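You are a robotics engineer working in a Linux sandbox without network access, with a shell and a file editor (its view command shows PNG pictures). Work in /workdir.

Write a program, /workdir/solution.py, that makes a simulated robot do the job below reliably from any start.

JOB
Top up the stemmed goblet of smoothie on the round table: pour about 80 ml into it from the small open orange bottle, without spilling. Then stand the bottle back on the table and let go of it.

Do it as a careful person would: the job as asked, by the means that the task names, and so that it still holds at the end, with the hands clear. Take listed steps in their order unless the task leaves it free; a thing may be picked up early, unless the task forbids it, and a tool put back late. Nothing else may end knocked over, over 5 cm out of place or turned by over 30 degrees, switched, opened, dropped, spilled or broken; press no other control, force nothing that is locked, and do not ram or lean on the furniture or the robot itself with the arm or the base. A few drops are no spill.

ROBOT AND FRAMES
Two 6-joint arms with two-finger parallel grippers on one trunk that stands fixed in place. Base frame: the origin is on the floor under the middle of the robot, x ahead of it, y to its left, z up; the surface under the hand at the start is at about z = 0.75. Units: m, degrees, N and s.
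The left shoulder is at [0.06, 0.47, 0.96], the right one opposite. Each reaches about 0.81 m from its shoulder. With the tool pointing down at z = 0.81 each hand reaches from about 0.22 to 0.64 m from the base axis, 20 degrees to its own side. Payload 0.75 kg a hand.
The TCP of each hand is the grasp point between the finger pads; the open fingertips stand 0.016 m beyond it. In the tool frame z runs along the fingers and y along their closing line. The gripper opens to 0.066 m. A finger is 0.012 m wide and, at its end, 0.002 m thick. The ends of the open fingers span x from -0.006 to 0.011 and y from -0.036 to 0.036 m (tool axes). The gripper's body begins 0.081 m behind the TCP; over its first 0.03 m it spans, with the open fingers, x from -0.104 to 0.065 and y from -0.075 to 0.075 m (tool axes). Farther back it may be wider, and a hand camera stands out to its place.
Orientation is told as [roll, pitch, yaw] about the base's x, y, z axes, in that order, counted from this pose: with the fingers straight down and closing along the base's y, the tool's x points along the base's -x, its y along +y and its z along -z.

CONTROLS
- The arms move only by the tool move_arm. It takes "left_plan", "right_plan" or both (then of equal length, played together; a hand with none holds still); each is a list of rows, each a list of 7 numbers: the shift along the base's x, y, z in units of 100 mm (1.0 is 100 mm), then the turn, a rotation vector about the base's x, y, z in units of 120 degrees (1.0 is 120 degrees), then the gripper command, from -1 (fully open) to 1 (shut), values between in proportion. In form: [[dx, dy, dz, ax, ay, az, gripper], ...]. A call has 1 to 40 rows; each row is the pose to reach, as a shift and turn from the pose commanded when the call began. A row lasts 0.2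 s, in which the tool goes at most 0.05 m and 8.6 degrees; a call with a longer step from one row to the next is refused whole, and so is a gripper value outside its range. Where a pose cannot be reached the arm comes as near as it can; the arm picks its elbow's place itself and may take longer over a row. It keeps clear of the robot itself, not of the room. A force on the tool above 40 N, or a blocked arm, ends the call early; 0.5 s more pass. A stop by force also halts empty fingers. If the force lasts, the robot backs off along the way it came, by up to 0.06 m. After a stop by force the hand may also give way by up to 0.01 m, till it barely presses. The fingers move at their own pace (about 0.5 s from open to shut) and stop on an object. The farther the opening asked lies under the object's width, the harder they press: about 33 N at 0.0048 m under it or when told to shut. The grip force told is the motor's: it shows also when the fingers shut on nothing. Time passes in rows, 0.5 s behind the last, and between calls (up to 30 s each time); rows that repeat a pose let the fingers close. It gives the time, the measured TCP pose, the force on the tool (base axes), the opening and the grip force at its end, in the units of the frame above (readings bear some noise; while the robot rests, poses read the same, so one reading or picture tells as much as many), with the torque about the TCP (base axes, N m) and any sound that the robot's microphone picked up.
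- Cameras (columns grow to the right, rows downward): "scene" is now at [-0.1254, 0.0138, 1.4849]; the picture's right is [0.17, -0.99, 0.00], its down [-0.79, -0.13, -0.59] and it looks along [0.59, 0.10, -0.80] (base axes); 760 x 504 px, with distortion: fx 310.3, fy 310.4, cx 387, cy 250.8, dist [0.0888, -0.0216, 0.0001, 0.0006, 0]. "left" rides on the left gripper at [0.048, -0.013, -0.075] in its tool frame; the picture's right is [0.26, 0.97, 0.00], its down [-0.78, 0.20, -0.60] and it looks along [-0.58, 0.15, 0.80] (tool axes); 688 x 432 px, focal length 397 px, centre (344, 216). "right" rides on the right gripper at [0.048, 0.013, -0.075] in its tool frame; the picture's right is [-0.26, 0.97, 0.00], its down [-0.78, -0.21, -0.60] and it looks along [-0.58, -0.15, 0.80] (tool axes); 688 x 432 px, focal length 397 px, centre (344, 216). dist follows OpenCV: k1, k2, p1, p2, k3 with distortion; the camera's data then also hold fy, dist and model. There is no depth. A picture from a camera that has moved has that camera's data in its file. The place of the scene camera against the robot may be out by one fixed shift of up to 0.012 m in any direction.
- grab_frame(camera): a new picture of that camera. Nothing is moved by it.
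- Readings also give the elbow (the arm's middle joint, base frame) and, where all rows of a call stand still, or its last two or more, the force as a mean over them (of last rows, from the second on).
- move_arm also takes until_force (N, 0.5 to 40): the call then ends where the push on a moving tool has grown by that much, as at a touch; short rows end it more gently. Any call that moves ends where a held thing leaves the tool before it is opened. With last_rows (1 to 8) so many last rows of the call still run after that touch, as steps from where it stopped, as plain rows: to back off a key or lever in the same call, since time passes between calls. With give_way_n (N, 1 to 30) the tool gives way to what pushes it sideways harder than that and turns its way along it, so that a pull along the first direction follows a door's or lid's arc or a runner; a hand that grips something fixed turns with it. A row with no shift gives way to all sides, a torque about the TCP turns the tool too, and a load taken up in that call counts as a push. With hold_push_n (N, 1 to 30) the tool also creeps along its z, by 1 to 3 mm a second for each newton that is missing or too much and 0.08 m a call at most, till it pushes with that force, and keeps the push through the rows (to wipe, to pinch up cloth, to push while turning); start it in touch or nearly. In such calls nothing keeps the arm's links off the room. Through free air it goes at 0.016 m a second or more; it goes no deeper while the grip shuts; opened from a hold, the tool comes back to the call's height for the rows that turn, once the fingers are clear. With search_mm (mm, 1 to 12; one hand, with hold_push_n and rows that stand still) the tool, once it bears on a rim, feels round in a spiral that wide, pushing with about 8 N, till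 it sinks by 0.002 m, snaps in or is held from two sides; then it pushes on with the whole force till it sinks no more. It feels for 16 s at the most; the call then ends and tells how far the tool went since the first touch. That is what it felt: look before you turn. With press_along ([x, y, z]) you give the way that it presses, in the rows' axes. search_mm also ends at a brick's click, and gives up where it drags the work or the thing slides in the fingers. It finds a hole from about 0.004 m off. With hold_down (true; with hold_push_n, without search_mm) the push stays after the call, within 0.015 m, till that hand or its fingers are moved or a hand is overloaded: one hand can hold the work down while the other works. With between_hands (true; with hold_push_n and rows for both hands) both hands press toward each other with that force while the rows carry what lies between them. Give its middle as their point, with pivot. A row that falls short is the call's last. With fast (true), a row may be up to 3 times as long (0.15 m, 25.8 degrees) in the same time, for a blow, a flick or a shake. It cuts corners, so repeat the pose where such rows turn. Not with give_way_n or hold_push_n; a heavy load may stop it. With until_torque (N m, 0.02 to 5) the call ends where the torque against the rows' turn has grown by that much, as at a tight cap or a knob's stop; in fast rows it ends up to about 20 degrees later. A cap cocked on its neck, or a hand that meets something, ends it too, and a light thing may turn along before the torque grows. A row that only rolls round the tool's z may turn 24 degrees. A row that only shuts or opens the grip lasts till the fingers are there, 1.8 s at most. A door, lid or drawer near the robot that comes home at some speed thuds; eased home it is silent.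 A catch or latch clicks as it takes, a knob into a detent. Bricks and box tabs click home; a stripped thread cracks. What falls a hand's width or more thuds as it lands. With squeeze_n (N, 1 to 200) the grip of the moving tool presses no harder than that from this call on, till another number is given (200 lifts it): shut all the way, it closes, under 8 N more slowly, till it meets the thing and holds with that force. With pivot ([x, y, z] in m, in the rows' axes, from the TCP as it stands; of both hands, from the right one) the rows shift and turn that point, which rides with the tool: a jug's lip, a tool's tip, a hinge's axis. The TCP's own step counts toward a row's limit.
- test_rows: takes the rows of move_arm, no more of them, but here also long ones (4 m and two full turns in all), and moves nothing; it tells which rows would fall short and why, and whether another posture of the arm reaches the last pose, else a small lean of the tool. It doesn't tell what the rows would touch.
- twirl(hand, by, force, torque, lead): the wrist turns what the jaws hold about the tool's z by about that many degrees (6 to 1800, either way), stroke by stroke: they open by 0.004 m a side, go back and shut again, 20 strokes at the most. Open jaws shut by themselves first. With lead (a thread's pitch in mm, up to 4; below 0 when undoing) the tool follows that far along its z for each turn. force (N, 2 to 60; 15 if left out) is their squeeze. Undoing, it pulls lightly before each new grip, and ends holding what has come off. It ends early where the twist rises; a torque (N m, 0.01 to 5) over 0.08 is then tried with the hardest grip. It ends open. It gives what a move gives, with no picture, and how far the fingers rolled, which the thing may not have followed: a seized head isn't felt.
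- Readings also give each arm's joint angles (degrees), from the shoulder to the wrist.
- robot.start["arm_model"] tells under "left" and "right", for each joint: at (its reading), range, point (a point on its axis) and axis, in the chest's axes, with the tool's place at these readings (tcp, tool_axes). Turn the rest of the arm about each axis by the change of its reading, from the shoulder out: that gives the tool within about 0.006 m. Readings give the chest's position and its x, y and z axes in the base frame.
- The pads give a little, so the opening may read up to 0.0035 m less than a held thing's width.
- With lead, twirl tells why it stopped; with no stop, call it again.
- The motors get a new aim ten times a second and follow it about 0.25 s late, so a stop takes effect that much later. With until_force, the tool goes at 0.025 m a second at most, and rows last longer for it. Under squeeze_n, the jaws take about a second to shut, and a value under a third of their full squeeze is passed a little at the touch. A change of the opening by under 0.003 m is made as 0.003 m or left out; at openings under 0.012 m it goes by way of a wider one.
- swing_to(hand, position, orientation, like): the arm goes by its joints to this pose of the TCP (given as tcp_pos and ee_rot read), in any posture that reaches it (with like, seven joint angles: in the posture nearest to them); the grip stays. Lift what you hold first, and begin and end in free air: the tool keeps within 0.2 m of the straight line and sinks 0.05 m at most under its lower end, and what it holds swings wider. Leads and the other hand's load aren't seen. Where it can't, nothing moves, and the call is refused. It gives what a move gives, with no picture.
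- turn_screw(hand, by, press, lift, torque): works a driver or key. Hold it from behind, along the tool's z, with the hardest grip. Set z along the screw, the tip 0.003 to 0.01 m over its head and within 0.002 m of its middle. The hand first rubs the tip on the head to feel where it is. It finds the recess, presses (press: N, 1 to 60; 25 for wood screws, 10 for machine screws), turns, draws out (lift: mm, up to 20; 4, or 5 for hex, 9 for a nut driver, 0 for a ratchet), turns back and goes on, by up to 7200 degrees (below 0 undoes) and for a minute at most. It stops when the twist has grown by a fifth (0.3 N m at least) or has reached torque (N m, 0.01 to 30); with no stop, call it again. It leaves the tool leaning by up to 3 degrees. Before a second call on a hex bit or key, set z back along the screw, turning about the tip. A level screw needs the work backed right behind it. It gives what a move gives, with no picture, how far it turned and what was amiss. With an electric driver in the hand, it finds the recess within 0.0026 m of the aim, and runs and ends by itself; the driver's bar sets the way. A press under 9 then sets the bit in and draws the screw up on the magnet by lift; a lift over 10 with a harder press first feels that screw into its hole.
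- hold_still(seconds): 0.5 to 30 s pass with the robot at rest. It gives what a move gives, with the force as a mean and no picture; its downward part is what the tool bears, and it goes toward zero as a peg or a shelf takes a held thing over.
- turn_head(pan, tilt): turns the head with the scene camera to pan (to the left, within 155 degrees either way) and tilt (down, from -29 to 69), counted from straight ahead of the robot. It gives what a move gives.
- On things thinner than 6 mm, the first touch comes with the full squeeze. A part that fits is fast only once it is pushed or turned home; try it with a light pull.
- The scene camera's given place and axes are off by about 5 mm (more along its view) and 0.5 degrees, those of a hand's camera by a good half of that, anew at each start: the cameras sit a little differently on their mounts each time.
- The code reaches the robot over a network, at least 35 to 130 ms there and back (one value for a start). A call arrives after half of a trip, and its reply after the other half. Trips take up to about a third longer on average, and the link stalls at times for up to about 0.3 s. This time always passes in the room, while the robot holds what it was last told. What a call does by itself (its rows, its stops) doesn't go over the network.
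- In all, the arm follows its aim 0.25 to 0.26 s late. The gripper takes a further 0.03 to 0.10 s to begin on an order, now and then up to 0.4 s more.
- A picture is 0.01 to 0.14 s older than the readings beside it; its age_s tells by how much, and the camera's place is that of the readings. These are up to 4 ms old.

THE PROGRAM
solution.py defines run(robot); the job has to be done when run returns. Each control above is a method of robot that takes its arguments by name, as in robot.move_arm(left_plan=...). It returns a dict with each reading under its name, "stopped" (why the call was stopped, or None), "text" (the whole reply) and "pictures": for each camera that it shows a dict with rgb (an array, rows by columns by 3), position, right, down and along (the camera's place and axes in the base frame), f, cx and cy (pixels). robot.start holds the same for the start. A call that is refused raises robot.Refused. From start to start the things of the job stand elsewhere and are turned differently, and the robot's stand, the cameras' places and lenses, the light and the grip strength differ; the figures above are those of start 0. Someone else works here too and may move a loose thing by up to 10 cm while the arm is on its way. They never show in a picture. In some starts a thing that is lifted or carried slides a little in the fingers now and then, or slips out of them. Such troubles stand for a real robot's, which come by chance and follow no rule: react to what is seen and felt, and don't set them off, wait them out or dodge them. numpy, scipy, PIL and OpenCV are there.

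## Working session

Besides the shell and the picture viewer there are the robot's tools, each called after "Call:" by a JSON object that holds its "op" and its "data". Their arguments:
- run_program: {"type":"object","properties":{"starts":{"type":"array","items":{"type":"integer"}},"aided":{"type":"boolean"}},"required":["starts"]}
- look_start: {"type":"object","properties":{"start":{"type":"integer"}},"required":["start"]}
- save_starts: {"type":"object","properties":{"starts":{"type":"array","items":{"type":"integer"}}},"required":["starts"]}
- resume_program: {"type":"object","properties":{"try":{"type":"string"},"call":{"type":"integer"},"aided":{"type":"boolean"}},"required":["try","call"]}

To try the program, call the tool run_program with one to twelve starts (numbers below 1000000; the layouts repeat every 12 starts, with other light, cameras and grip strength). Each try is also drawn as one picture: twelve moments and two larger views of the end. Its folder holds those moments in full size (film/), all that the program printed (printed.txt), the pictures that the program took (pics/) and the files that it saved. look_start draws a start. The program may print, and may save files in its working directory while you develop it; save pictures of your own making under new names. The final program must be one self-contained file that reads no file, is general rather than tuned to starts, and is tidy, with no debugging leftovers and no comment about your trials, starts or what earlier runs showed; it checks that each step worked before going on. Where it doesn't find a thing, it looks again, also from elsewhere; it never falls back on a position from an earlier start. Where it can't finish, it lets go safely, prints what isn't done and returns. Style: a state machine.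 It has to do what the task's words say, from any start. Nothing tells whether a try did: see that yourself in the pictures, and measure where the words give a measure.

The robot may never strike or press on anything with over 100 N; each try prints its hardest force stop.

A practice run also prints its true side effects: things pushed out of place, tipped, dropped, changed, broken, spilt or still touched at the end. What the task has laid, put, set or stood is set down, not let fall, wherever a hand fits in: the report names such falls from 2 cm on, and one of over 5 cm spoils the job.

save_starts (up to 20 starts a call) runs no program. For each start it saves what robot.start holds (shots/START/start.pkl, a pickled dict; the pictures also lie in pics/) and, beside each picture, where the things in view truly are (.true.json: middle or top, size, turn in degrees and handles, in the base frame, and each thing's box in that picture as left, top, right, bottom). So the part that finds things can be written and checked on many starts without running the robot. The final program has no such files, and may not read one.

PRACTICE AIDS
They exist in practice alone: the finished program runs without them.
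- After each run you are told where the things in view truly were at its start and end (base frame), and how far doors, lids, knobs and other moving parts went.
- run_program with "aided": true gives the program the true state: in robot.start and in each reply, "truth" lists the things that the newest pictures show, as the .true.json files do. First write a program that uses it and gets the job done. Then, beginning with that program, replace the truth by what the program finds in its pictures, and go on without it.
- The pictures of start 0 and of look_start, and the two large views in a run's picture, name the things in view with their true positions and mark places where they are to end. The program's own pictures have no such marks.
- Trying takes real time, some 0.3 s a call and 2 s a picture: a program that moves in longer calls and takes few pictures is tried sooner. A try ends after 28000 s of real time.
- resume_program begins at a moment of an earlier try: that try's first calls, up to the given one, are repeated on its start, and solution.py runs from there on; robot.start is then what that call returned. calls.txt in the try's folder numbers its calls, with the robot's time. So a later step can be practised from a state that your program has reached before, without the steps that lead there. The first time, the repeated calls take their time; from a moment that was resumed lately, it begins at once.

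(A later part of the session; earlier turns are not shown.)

View /tmp/a.png

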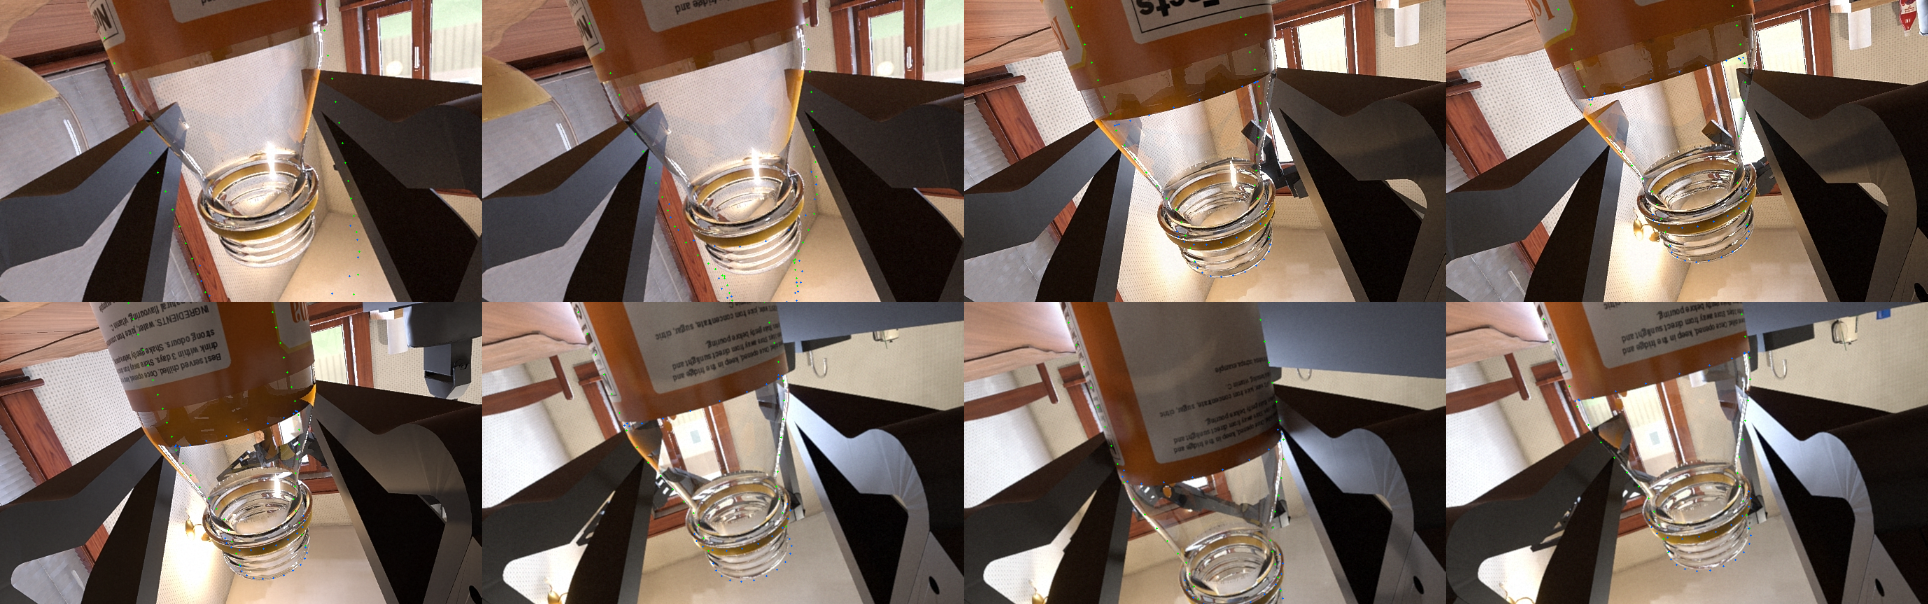

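```bash
cd /workdir; cat build.sh; wc -l src/*.py; cat src/40_job.py
```

```text
#!/bin/bash
# usage: build.sh [dev files...]
cd /workdir
python3 - "$@" <<'P'
import glob,sys
parts=[open(f).read().strip('\n') for f in sorted(glob.glob('src/*.py'))+['dev/'+a+'.py' for a in sys.argv[1:]]]
open('solution.py','w').write('\n\n\n'.join(parts)+'\n')
P
python3 -m py_compile solution.py
  111 src/00_head.py
  196 src/10_view.py
  210 src/20_bottle.py
   70 src/22_goblet.py
  149 src/30_arm.py
  484 src/40_job.py
 1220 total
# ---------------------------------------------------------------- the job

AMOUNT = 80.0
PARKED = {"left": np.array([0.53, 0.38, 1.1]), "right": np.array([0.5, -0.35, 1.1])}
HEAD_POSES = [(0, 48), (25, 55), (-10, 45)]
LOOKOUTS = np.array([[0.3, 0.21, 1.19], [0.205, 0.15, 1.19]])
CAMERA_UPRIGHT = -165.0  # the left hand's roll
CARRY_Z = 1.09
PLATE_CLEAR_X = 0.205  # a low hand stays this far ahead, off the robot's own base plate
SAFE_TILT, LAST_TILT = 45.0, 105.0
LIP_ABOVE = 0.033  # the least height of the bottle's lip over the goblet's rim
MOST_SETBACKS = 10

# A way to hold the bottle: the squeeze that it bears there (N), the range of openings that it reads, and the
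# stances that lead in to it, each as (distance from the bottle's axis, height above its foot, dip).
# The neck is held only to shift a bottle that stands where the hand can't get at its body.
Hold = namedtuple("Hold", "squeeze openings stances")
BY_BODY = Hold(28.0, (0.040, 0.060), [(0.11, 0.088, 30), (0.065, 0.064, 18), (0.028, 0.059, 14), (0.0, 0.058, 14)])
BY_NECK = Hold(21.0, (0.018, 0.045), [(0.115, 0.125, 33), (0.085, 0.125, 33), (0.04, 0.136, 30), (-0.002, 0.136, 30)])


class State(Enum):
    PREPARE, SURVEY, REACH, GRASP, LIFT, CARRY, WATCH, LINE_UP, POUR, MEASURE = range(10)
    BRING_BACK, LOWER, SET_DOWN, LET_GO, BACK_OFF, WITHDRAW, RECOVER, END = range(10, 18)


def stance_at(bottle, heading, stance):
    distance, height, dip = stance
    lean = turn_onto(UP, bottle.axis)
    return Pose(bottle.point(height) - distance * lean @ toward(heading), lean @ tool_axes(heading, dip))


def room_beside(spot, heading, thing):
    """How far a thing is from the line along which the hand comes to a spot."""
    offset = flat(thing.foot - spot)
    behind = np.clip(-offset @ toward(heading), 0, 0.3)
    return np.linalg.norm(offset + behind * toward(heading)) - np.interp(behind, [0, 0.06], [0.045, 0.078])


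class Job:
    def __init__(self, robot):
        self.robot = robot
        self.left, self.right = Arm(robot, "left"), Arm(robot, "right")
        self.bottle = self.goblet = self.lid = None  # as the scene camera places them
        self.hold, self.heading = BY_BODY, 0.0
        self.standing = None  # the bottle on the table, as the right arm's readings place it
        self.held = None  # the bottle in the right tool's frame, while it is gripped
        self.grasp_opening = 0.0
        self.watched = None  # the goblet as the left arm's readings place it, while that arm watches
        self.clearness = 0.0  # how well the watched goblet fitted its picture at first
        self.misread = np.zeros(3)  # from where the right arm's readings place the lip to where it is seen
        self.first_level, self.level = None, USUAL_LEVEL
        self.tilt = self.steepest = self.stretch = 0.0
        self.pouring_over = self.stands_free = False
        self.setbacks, self.failed = 0, None

    def run(self):
        state = State.PREPARE
        while state is not State.END:
            try:
                state = getattr(self, state.name.lower())()
            except (Setback, self.robot.Refused) as trouble:
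                print(f"{state.name}: {trouble}")
                self.setbacks += 1
                self.failed = self.failed if state is State.RECOVER else state
                state = State.RECOVER if self.setbacks < 2 * MOST_SETBACKS else State.END
        self.report()

    def poured(self):
        return 0.0 if self.first_level is None else volume_between(self.first_level, self.level)

    def report(self):
        print(f"Poured about {self.poured():.0f} ml.")
        if abs(self.poured() - AMOUNT) > 12:
            print(f"Not done: the goblet should have got {AMOUNT:.0f} ml.")
        if not self.stands_free:
            print("Not done: the bottle wasn't seen standing free on the table.")

    # ------------------------------------------------------------ looking and planning

    def head_views(self):
        for pan, tilt in HEAD_POSES:
            self.robot.turn_head(pan=pan, tilt=tilt)
            yield take_picture(self.robot, "scene")

    def overviews(self):
        """Views of the table: from the head, and if those don't do, from the left hand."""
        yield from self.head_views()
        for lookout in LOOKOUTS:
            self.left.sweep(self.left.outward(lookout, 20.0, CAMERA_UPRIGHT))
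            view = self.left.look()
            self.park_left()
            yield view

    def see_lid(self, view, bottle):
        view.hide_thing(bottle, BOTTLE_TOP, BOTTLE_RADIUS)
        view.hide_thing(self.goblet, RIM_HEIGHT, GOBLET_RADIUS)
        self.lid = find_lid(view)

    def check_table(self):
        """Someone may have moved a thing since the survey."""
        view = take_picture(self.robot, "scene")
        for known, found in ((self.goblet, find_goblet(view, self.level)), (self.bottle, find_bottle(view))):
            if found and np.linalg.norm(found.foot - known.foot) > 0.015:
                raise Setback("something on the table has been moved")

    def free_heading(self, spot, hold):
        """The easiest heading from which the right hand can work at a spot, or None."""
        easiest = self.right.heading_to(spot)
        others = [(self.goblet, GOBLET_RADIUS + 0.025)]
        if hold is BY_BODY and self.lid:
            others.append((self.lid, 0.0))
        for heading in easiest + np.array(sorted(range(-42, 43, 3), key=abs)):
            rear = spot[0] - np.max(HAND_FROM_ABOVE @ toward(heading)[:2])
            if ((hold is BY_NECK or rear > PLATE_CLEAR_X)
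                    and all(room_beside(spot, heading, thing) > needed for thing, needed in others)):
                return heading
        return None

    def free_spot(self):
        """Where to stand the bottle: where it was, if the hand can hold its body there; else close by."""
        if self.hold is BY_BODY and self.free_heading(self.bottle.foot, BY_BODY) is not None:
            return self.bottle.foot
        shifts = [np.array([x, y, 0]) for x in np.arange(-0.06, 0.15, 0.01) for y in np.arange(-0.12, 0.121, 0.01)]
        for shift in sorted(shifts, key=np.linalg.norm):
            spot = self.bottle.foot + shift
            if all(self.free_heading(spot + 0.025 * toward(side), BY_BODY) is not None for side in range(0, 360, 90)):
                return spot
        return self.bottle.foot

    def carrying_pose(self, over):
        outward = toward(self.right.heading_to(over)) * min(self.right.span_to(over), 0.71)
        height = CARRY_Z + (max(self.grip_height() - LABEL_TOP, 0) if self.held else 0)
        return self.right.outward(flat(self.right.shoulder) + outward + height * UP, 2.0)

    def find_standing(self, guess):
        """Look the bottle over from the outermost stance."""
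        self.standing, quality = fit_bottle(self.right.look(), guess, [0.065, 0.065, 0.035], 12.0)
        self.stands_free = quality > 0.36
        if not self.stands_free:
            raise Setback("the hand's camera doesn't find the bottle standing")

    def see_standing(self, shift=0.01):
        bottle, quality = track_bottle(self.right.look(), self.standing, shift, 3.0, 0.05)
        ahead = bottle.seen_from(self.right.pose).point(0.06)[2]
        if quality < np.interp(ahead, [0.005, 0.03], [0.25, 0.32]):  # from close by, less of it shows
            raise Setback("the bottle isn't where it was")
        self.standing = bottle

    def gripping(self):
        return self.right.grip_force > 5 and self.right.opening > 0.015

    def check_grip(self):
        if not self.gripping():
            raise Setback("the bottle isn't in the hand")

    def grip_height(self):
        return -self.held.foot @ self.held.axis

    def see_held(self):
        """Check the grip, and follow the bottle if it has slid in the fingers."""
        self.check_grip()
        if self.hold is BY_NECK:
            return
        view = self.right.look()
        view.relate_to(self.right.pose)
        bottle, quality = track_held(view, self.held)
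        narrowed = self.grasp_opening - self.right.opening
        if quality < 0.25 or narrowed > 0.008:  # past the label, the opening tells roughly how far up the fingers are
            height = np.interp(narrowed, [0.0, 0.008, 0.02], [0.09, 0.1, 0.135])
            guess = self.held.shifted((self.grip_height() - height) * self.held.axis)
            bottle, quality = track_neck(view, guess)
            self.held = bottle if quality > 0.35 else guess
        elif np.linalg.norm(bottle.point(BOTTLE_TOP) - self.held.point(BOTTLE_TOP)) > 0.004:
            self.held = bottle

    def fit_to_pour(self, margin=0.0):
        ahead = self.held.point(self.grip_height())[2]
        return (self.grip_height() < LABEL_TOP - margin and margin - 0.016 < ahead < 0.012 - margin
                and abs(self.held.axis[2]) < 0.5 - 10 * margin)

    def see_held_well(self):
        self.see_held()
        if not self.fit_to_pour():
            raise Setback("the bottle has slid too far in the fingers")

    def see_level(self):
        view = self.left.look()
        level, quality = read_level(view, self.watched)
        if quality < 0.25 or goblet_support(view, self.watched, level, 1.2) < 0.77 * self.clearness:
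            raise Setback("the goblet isn't where it was")
        self.level = level
        return view

    def see_lip(self, *shifts):
        """Read the level, and find the bottle's mouth against the goblet. Tells whether it showed clearly."""
        near, far = self.see_level(), take_picture(self.robot, "scene")
        near.anchor(self.watched, self.goblet, RIM_HEIGHT)
        for view in (near, far):
            view.hide_thing(self.goblet, self.level + 0.005, GOBLET_RADIUS)
        read = self.held.carried_by(self.right.pose)
        misread = self.misread
        for shift in shifts:
            seen, quality = fit_mouth(near, far, self.goblet.foot, read.shifted(misread), shift)
            misread = seen.point(COLLAR_HEIGHT) - read.point(COLLAR_HEIGHT)
        clear = quality > 0.18
        if clear:
            self.misread = misread
        return clear

    def pouring_pose(self, tilt, aside=0.0):
        """The pose that tips the bottle so far, with its lip over the goblet and the hand clear of it."""
        rim = self.goblet.point(RIM_HEIGHT) - self.misread
        heading = self.right.heading_to(rim) - 7 - 15 * self.stretch
        pose = Pose(np.zeros(3), tool_axes(heading, 5.0, -tilt))
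        short = np.interp(tilt, [45, 57, 75], [0.024, 0.011, 0.004]) * toward(heading + 90)
        nearer = (0.003 + 0.003 * self.stretch) * toward(heading)
        pose = pose.shifted(-lip_of(self.held.carried_by(pose)) - short - nearer)
        corners = pose.at + HAND_CORNERS @ pose.axes.T
        lowest = np.interp(np.linalg.norm(flat(corners), axis=1), [0.04, 0.12], [0.018, -0.16])
        pose = pose.shifted(rim + max(LIP_ABOVE, np.max(lowest - corners[:, 2])) * UP)
        return self.right.to_the_right(pose, aside)

    def judge_stretch(self):
        """A nearly straight arm reads its own friction as a great force. For a far goblet the hand
        is therefore turned so that the bottle adds to its reach."""
        self.stretch = np.interp(self.right.span_to(self.goblet.foot - self.misread), [0.7, 0.735], [0.0, 1.0])

    def right_bottle(self):
        """Tip the bottle back to where nothing flows."""
        if self.tilt > SAFE_TILT:
            self.tilt = SAFE_TILT
            self.right.nudge(self.pouring_pose(SAFE_TILT).shifted(0.015 * UP), turn_step=7.0)

    def park_left(self):
        self.left.sweep(self.left.aim.shifted(max(1.02 - self.left.aim.at[2], 0) * UP))
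        self.left.sweep(self.left.outward(PARKED["left"], -10.0, CAMERA_UPRIGHT))
        self.watched = None

    # ------------------------------------------------------------ the states

    def prepare(self):
        self.right.swing(PARKED["right"], 0.0)
        self.left.swing(PARKED["left"], 0.0)
        self.left.swing(PARKED["left"], -10.0, CAMERA_UPRIGHT)
        self.right.calibrate_camera()
        return State.SURVEY

    def survey(self):
        goblet = bottle = None
        for view in self.overviews():
            goblet = goblet or find_goblet(view, self.level)
            if goblet:
                view.hide_thing(goblet, self.level + 0.005, GOBLET_RADIUS)
            bottle = bottle or find_bottle(view)
            if goblet and bottle:
                self.goblet, self.bottle = goblet, bottle
                self.see_lid(view, bottle)
                return State.END if self.pouring_over else State.REACH
        self.stands_free &= bool(bottle)
        raise Setback("the bottle and the goblet aren't both seen standing")

    def reach(self):
        for self.hold in (BY_BODY, BY_NECK):
            self.heading = self.free_heading(self.bottle.foot, self.hold)
            if self.heading is not None:
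                break
        else:
            raise Setback("there is no room for the hand beside the bottle")
        stance = stance_at(self.bottle, self.heading, self.hold.stances[0])
        self.right.sweep(self.right.outward(flat(stance.at) + 1.02 * UP, 8.0))
        self.check_table()
        self.right.sweep(stance)
        self.check_table()
        self.find_standing(self.bottle)
        return State.GRASP

    def grasp(self):
        for stance in self.hold.stances[1:]:
            for _ in range(4):
                self.right.settle(stance_at(self.standing, self.heading, stance))
                if self.hold is BY_BODY or stance[0] > 0.06:
                    self.see_standing()
                off = (stance_at(self.standing, self.heading, stance).at - self.right.pose.at) @ self.right.pose.axes
                if np.all(np.abs(off) < [0.005, 0.003, 0.004]):
                    break
            if np.any(np.abs(off) > 0.009):
                raise Setback("the fingers don't line up with the bottle")
        self.stands_free = False
        self.right.shut(self.hold.squeeze)
        if not self.hold.openings[0] < self.right.opening < self.hold.openings[1]:
            raise Setback("the fingers didn't close on the bottle")
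        if self.hold is BY_BODY:
            self.see_standing(0.006)
        self.held, self.grasp_opening = self.standing.seen_from(self.right.pose), self.right.opening
        return State.LIFT

    def lift(self):
        """Close to the table, a bottle that slides can still be saved: go up in short steps, and check each."""
        gripped_at = self.grip_height()
        self.right.nudge(self.right.pose.shifted(0.008 * UP))
        while self.clearance() < (0.022 if self.hold is BY_NECK else 0.08):
            self.right.play([self.right.aim.shifted(0.008 * UP)])
            self.see_held()
            if self.grip_height() > gripped_at + 0.015:
                raise Setback("the bottle slides in the fingers")
        if self.hold is BY_NECK:
            return State.LOWER
        self.right.sweep(self.carrying_pose(self.right.aim.at), 0.03, 6.0)
        self.see_held_well()
        return State.CARRY

    def carry(self):
        self.right.sweep(self.right.to_the_right(self.carrying_pose(self.goblet.foot), 0.17), 0.035, 6.0)
        self.see_held_well()
        return State.WATCH

    def watch(self):
        goblet = next(filter(None, (find_goblet(view, self.level) for view in self.head_views())), None)
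        if not goblet:
            raise Setback("the goblet isn't seen")
        moved, self.goblet = np.linalg.norm(goblet.foot - self.goblet.foot) > 0.02, goblet
        if moved:
            return State.CARRY
        self.watched = goblet
        self.left.sweep(self.watching_pose(0.2).shifted(0.06 * UP))
        for distance, shift in ((0.19, 0.07), (0.175, 0.02)):
            self.left.settle(self.watching_pose(distance), within=0.012)
            self.watched, self.clearness = fit_goblet(self.left.look(), self.watched, self.level, shift)
            if self.clearness < 0.35:
                raise Setback("the hand's camera doesn't find the goblet")
        self.see_level()
        self.first_level = self.first_level or self.level
        return State.LINE_UP

    def watching_pose(self, distance):
        middle = self.watched.point(0.14)
        return self.left.outward(middle - distance * toward(self.left.heading_to(middle)) + 0.068 * UP,
                                 -18.0, CAMERA_UPRIGHT)

    def line_up(self):
        self.tilt, self.misread = SAFE_TILT, np.zeros(3)
        self.judge_stretch()
        self.right.sweep(self.pouring_pose(SAFE_TILT, 0.085).shifted(0.025 * UP), 0.025, 5.0)
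        for aside, shifts in ((0.085, (0.07, 0.015)), (0.035, (0.03, 0.015)), *[(0.0, (0.015,))] * 3):
            self.judge_stretch()
            self.right.settle(self.pouring_pose(SAFE_TILT, aside), within=0.005 + aside / 10)
            self.see_held_well()
            if not self.see_lip(*shifts):
                raise Setback("the bottle's mouth isn't seen")
            if np.linalg.norm(self.pouring_pose(SAFE_TILT).at - self.right.pose.at) < 0.008:
                return State.POUR
        raise Setback("the bottle's lip doesn't line up with the goblet")

    def pour(self):
        while self.poured() < AMOUNT - 3 and self.tilt < LAST_TILT:
            if self.tilt < max(56.0, self.steepest - 5):
                self.tilt += 4.0
            else:
                self.tilt += np.clip((AMOUNT - self.poured()) / 28, 0.4, 2.0)
            self.steepest = max(self.steepest, self.tilt)
            self.right.settle(self.pouring_pose(self.tilt), within=0.006, tries=2)
            self.see_held_well()
            if not (self.see_lip(0.008) or self.see_lip(0.03, 0.015)):
                raise Setback("the bottle's mouth isn't seen")
            if abs(self.poured() - AMOUNT) < 3:
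                self.right.wait(1.0)
                self.see_level()
        return State.MEASURE

    def measure(self):
        self.right_bottle()
        self.right.wait(1.5)
        self.see_level()
        self.pouring_over = self.poured() > AMOUNT - 7 or self.steepest >= LAST_TILT
        return State.BRING_BACK if self.pouring_over else State.POUR

    def leave_goblet(self):
        if self.tilt:
            self.right_bottle()
            self.right.nudge(self.pouring_pose(SAFE_TILT, 0.06).shifted(0.03 * UP))
            self.tilt = 0.0
        self.right.sweep(self.carrying_pose(self.right.aim.at), 0.03, 6.0)
        if self.watched:
            self.park_left()

    def bring_back(self):
        self.leave_goblet()
        self.see_held()
        view = take_picture(self.robot, "scene")
        self.goblet = find_goblet(view, self.level) or self.goblet
        self.see_lid(view, self.held.carried_by(self.right.pose))
        self.right.sweep(self.carrying_pose(self.free_spot()), 0.035, 6.0)
        return State.LOWER

    def placing_pose(self, above):
        """The pose that holds the bottle upright so far above its spot, however it lies in the hand."""
        axes = stance_at(self.standing, self.heading, self.hold.stances[-1]).axes
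        axes = turn_onto(axes @ self.held.axis, self.standing.axis) @ axes
        return Pose(self.standing.point(above) - axes @ self.held.foot, axes)

    def clearance(self):
        return (self.held.carried_by(self.right.pose).foot - self.standing.foot)[2]

    def lower(self):
        spot = self.free_spot()
        heading = self.free_heading(spot, self.hold)
        self.heading = self.heading if heading is None else heading
        self.standing, self.bottle = self.standing.shifted(spot - self.bottle.foot), Thing(spot)
        self.see_held()
        if self.clearance() > 0.07:
            self.right.sweep(self.placing_pose(0.065), 0.03, 6.0)
            self.see_held()
        lean = angle_between(self.held.carried_by(self.right.pose).axis, self.standing.axis)
        if self.clearance() > 0.02 or lean > 18 or self.hold is BY_NECK:
            self.right.settle(self.placing_pose(0.025), within=0.006)
        return State.SET_DOWN

    def set_down(self):
        """Aim lower and lower, till the hand no longer follows."""
        lowest = stance_at(self.standing, self.heading, self.hold.stances[-1]).at[2] - 0.025
        self.right.nudge(self.right.pose.shifted(-0.005 * UP))
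        stalls = 0
        while stalls < (2 if self.clearance() < 0.012 else 3):
            before = self.right.pose.at[2]
            self.right.play([self.right.aim.shifted(-0.005 * UP)])
            self.check_grip()
            stalls = stalls + 1 if before - self.right.pose.at[2] < 0.002 else 0
            if self.right.pose.at[2] < lowest:
                raise Setback("the table isn't felt under the bottle")
        self.right.play([self.right.aim.shifted(0.006 * UP)])
        return State.LET_GO

    def let_go(self):
        self.standing = self.standing.shifted(flat(self.right.pose.at - self.standing.point(self.grip_height())))
        self.held = None
        self.right.open()
        return State.BACK_OFF

    def back_off(self):
        outermost, *inner, gripped = (stance_at(self.standing, self.heading, stance) for stance in self.hold.stances)
        higher = max(self.right.pose.at[2] - gripped.at[2], 0)
        for target in reversed(inner):
            if (self.right.pose.at - target.at) @ toward(self.heading) > 0.01:
                self.right.settle(target.shifted(higher * UP), within=0.008)
        self.right.settle(outermost, within=0.008)
        self.find_standing(self.standing)
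        return State.WITHDRAW

    def withdraw(self):
        self.right.sweep(self.carrying_pose(self.right.aim.at))
        self.right.sweep(self.right.outward(PARKED["right"], 0.0))
        return State.SURVEY

    def recover(self):
        """Get clear after a setback, and take the job up again from a state that is known."""
        self.pouring_over |= self.setbacks >= MOST_SETBACKS
        if self.failed in (State.PREPARE, State.SURVEY, State.WITHDRAW):
            return State.END if self.pouring_over else State.PREPARE
        if self.failed in (State.REACH, State.BACK_OFF):
            return State.WITHDRAW
        if self.failed in (State.GRASP, State.LET_GO):
            self.right.open()
            return State.BACK_OFF
        if self.failed is State.SET_DOWN:
            return State.LET_GO
        self.right_bottle()
        self.right.wait(0.5)  # for a second reading of the grip
        if self.failed in (State.LIFT, State.LOWER):
            if self.gripping():
                return State.LOWER if self.hold is BY_BODY else State.SET_DOWN
            if self.clearance() < 0.12:
                return State.LET_GO
        self.leave_goblet()
        if self.gripping():
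            return State.CARRY if self.fit_to_pour(0.003) and not self.pouring_over else State.BRING_BACK
        print("The bottle has slipped out of the hand.")
        self.held = None
        self.right.open()
        return State.WITHDRAW


def run(robot):
    Job(robot).run()
```

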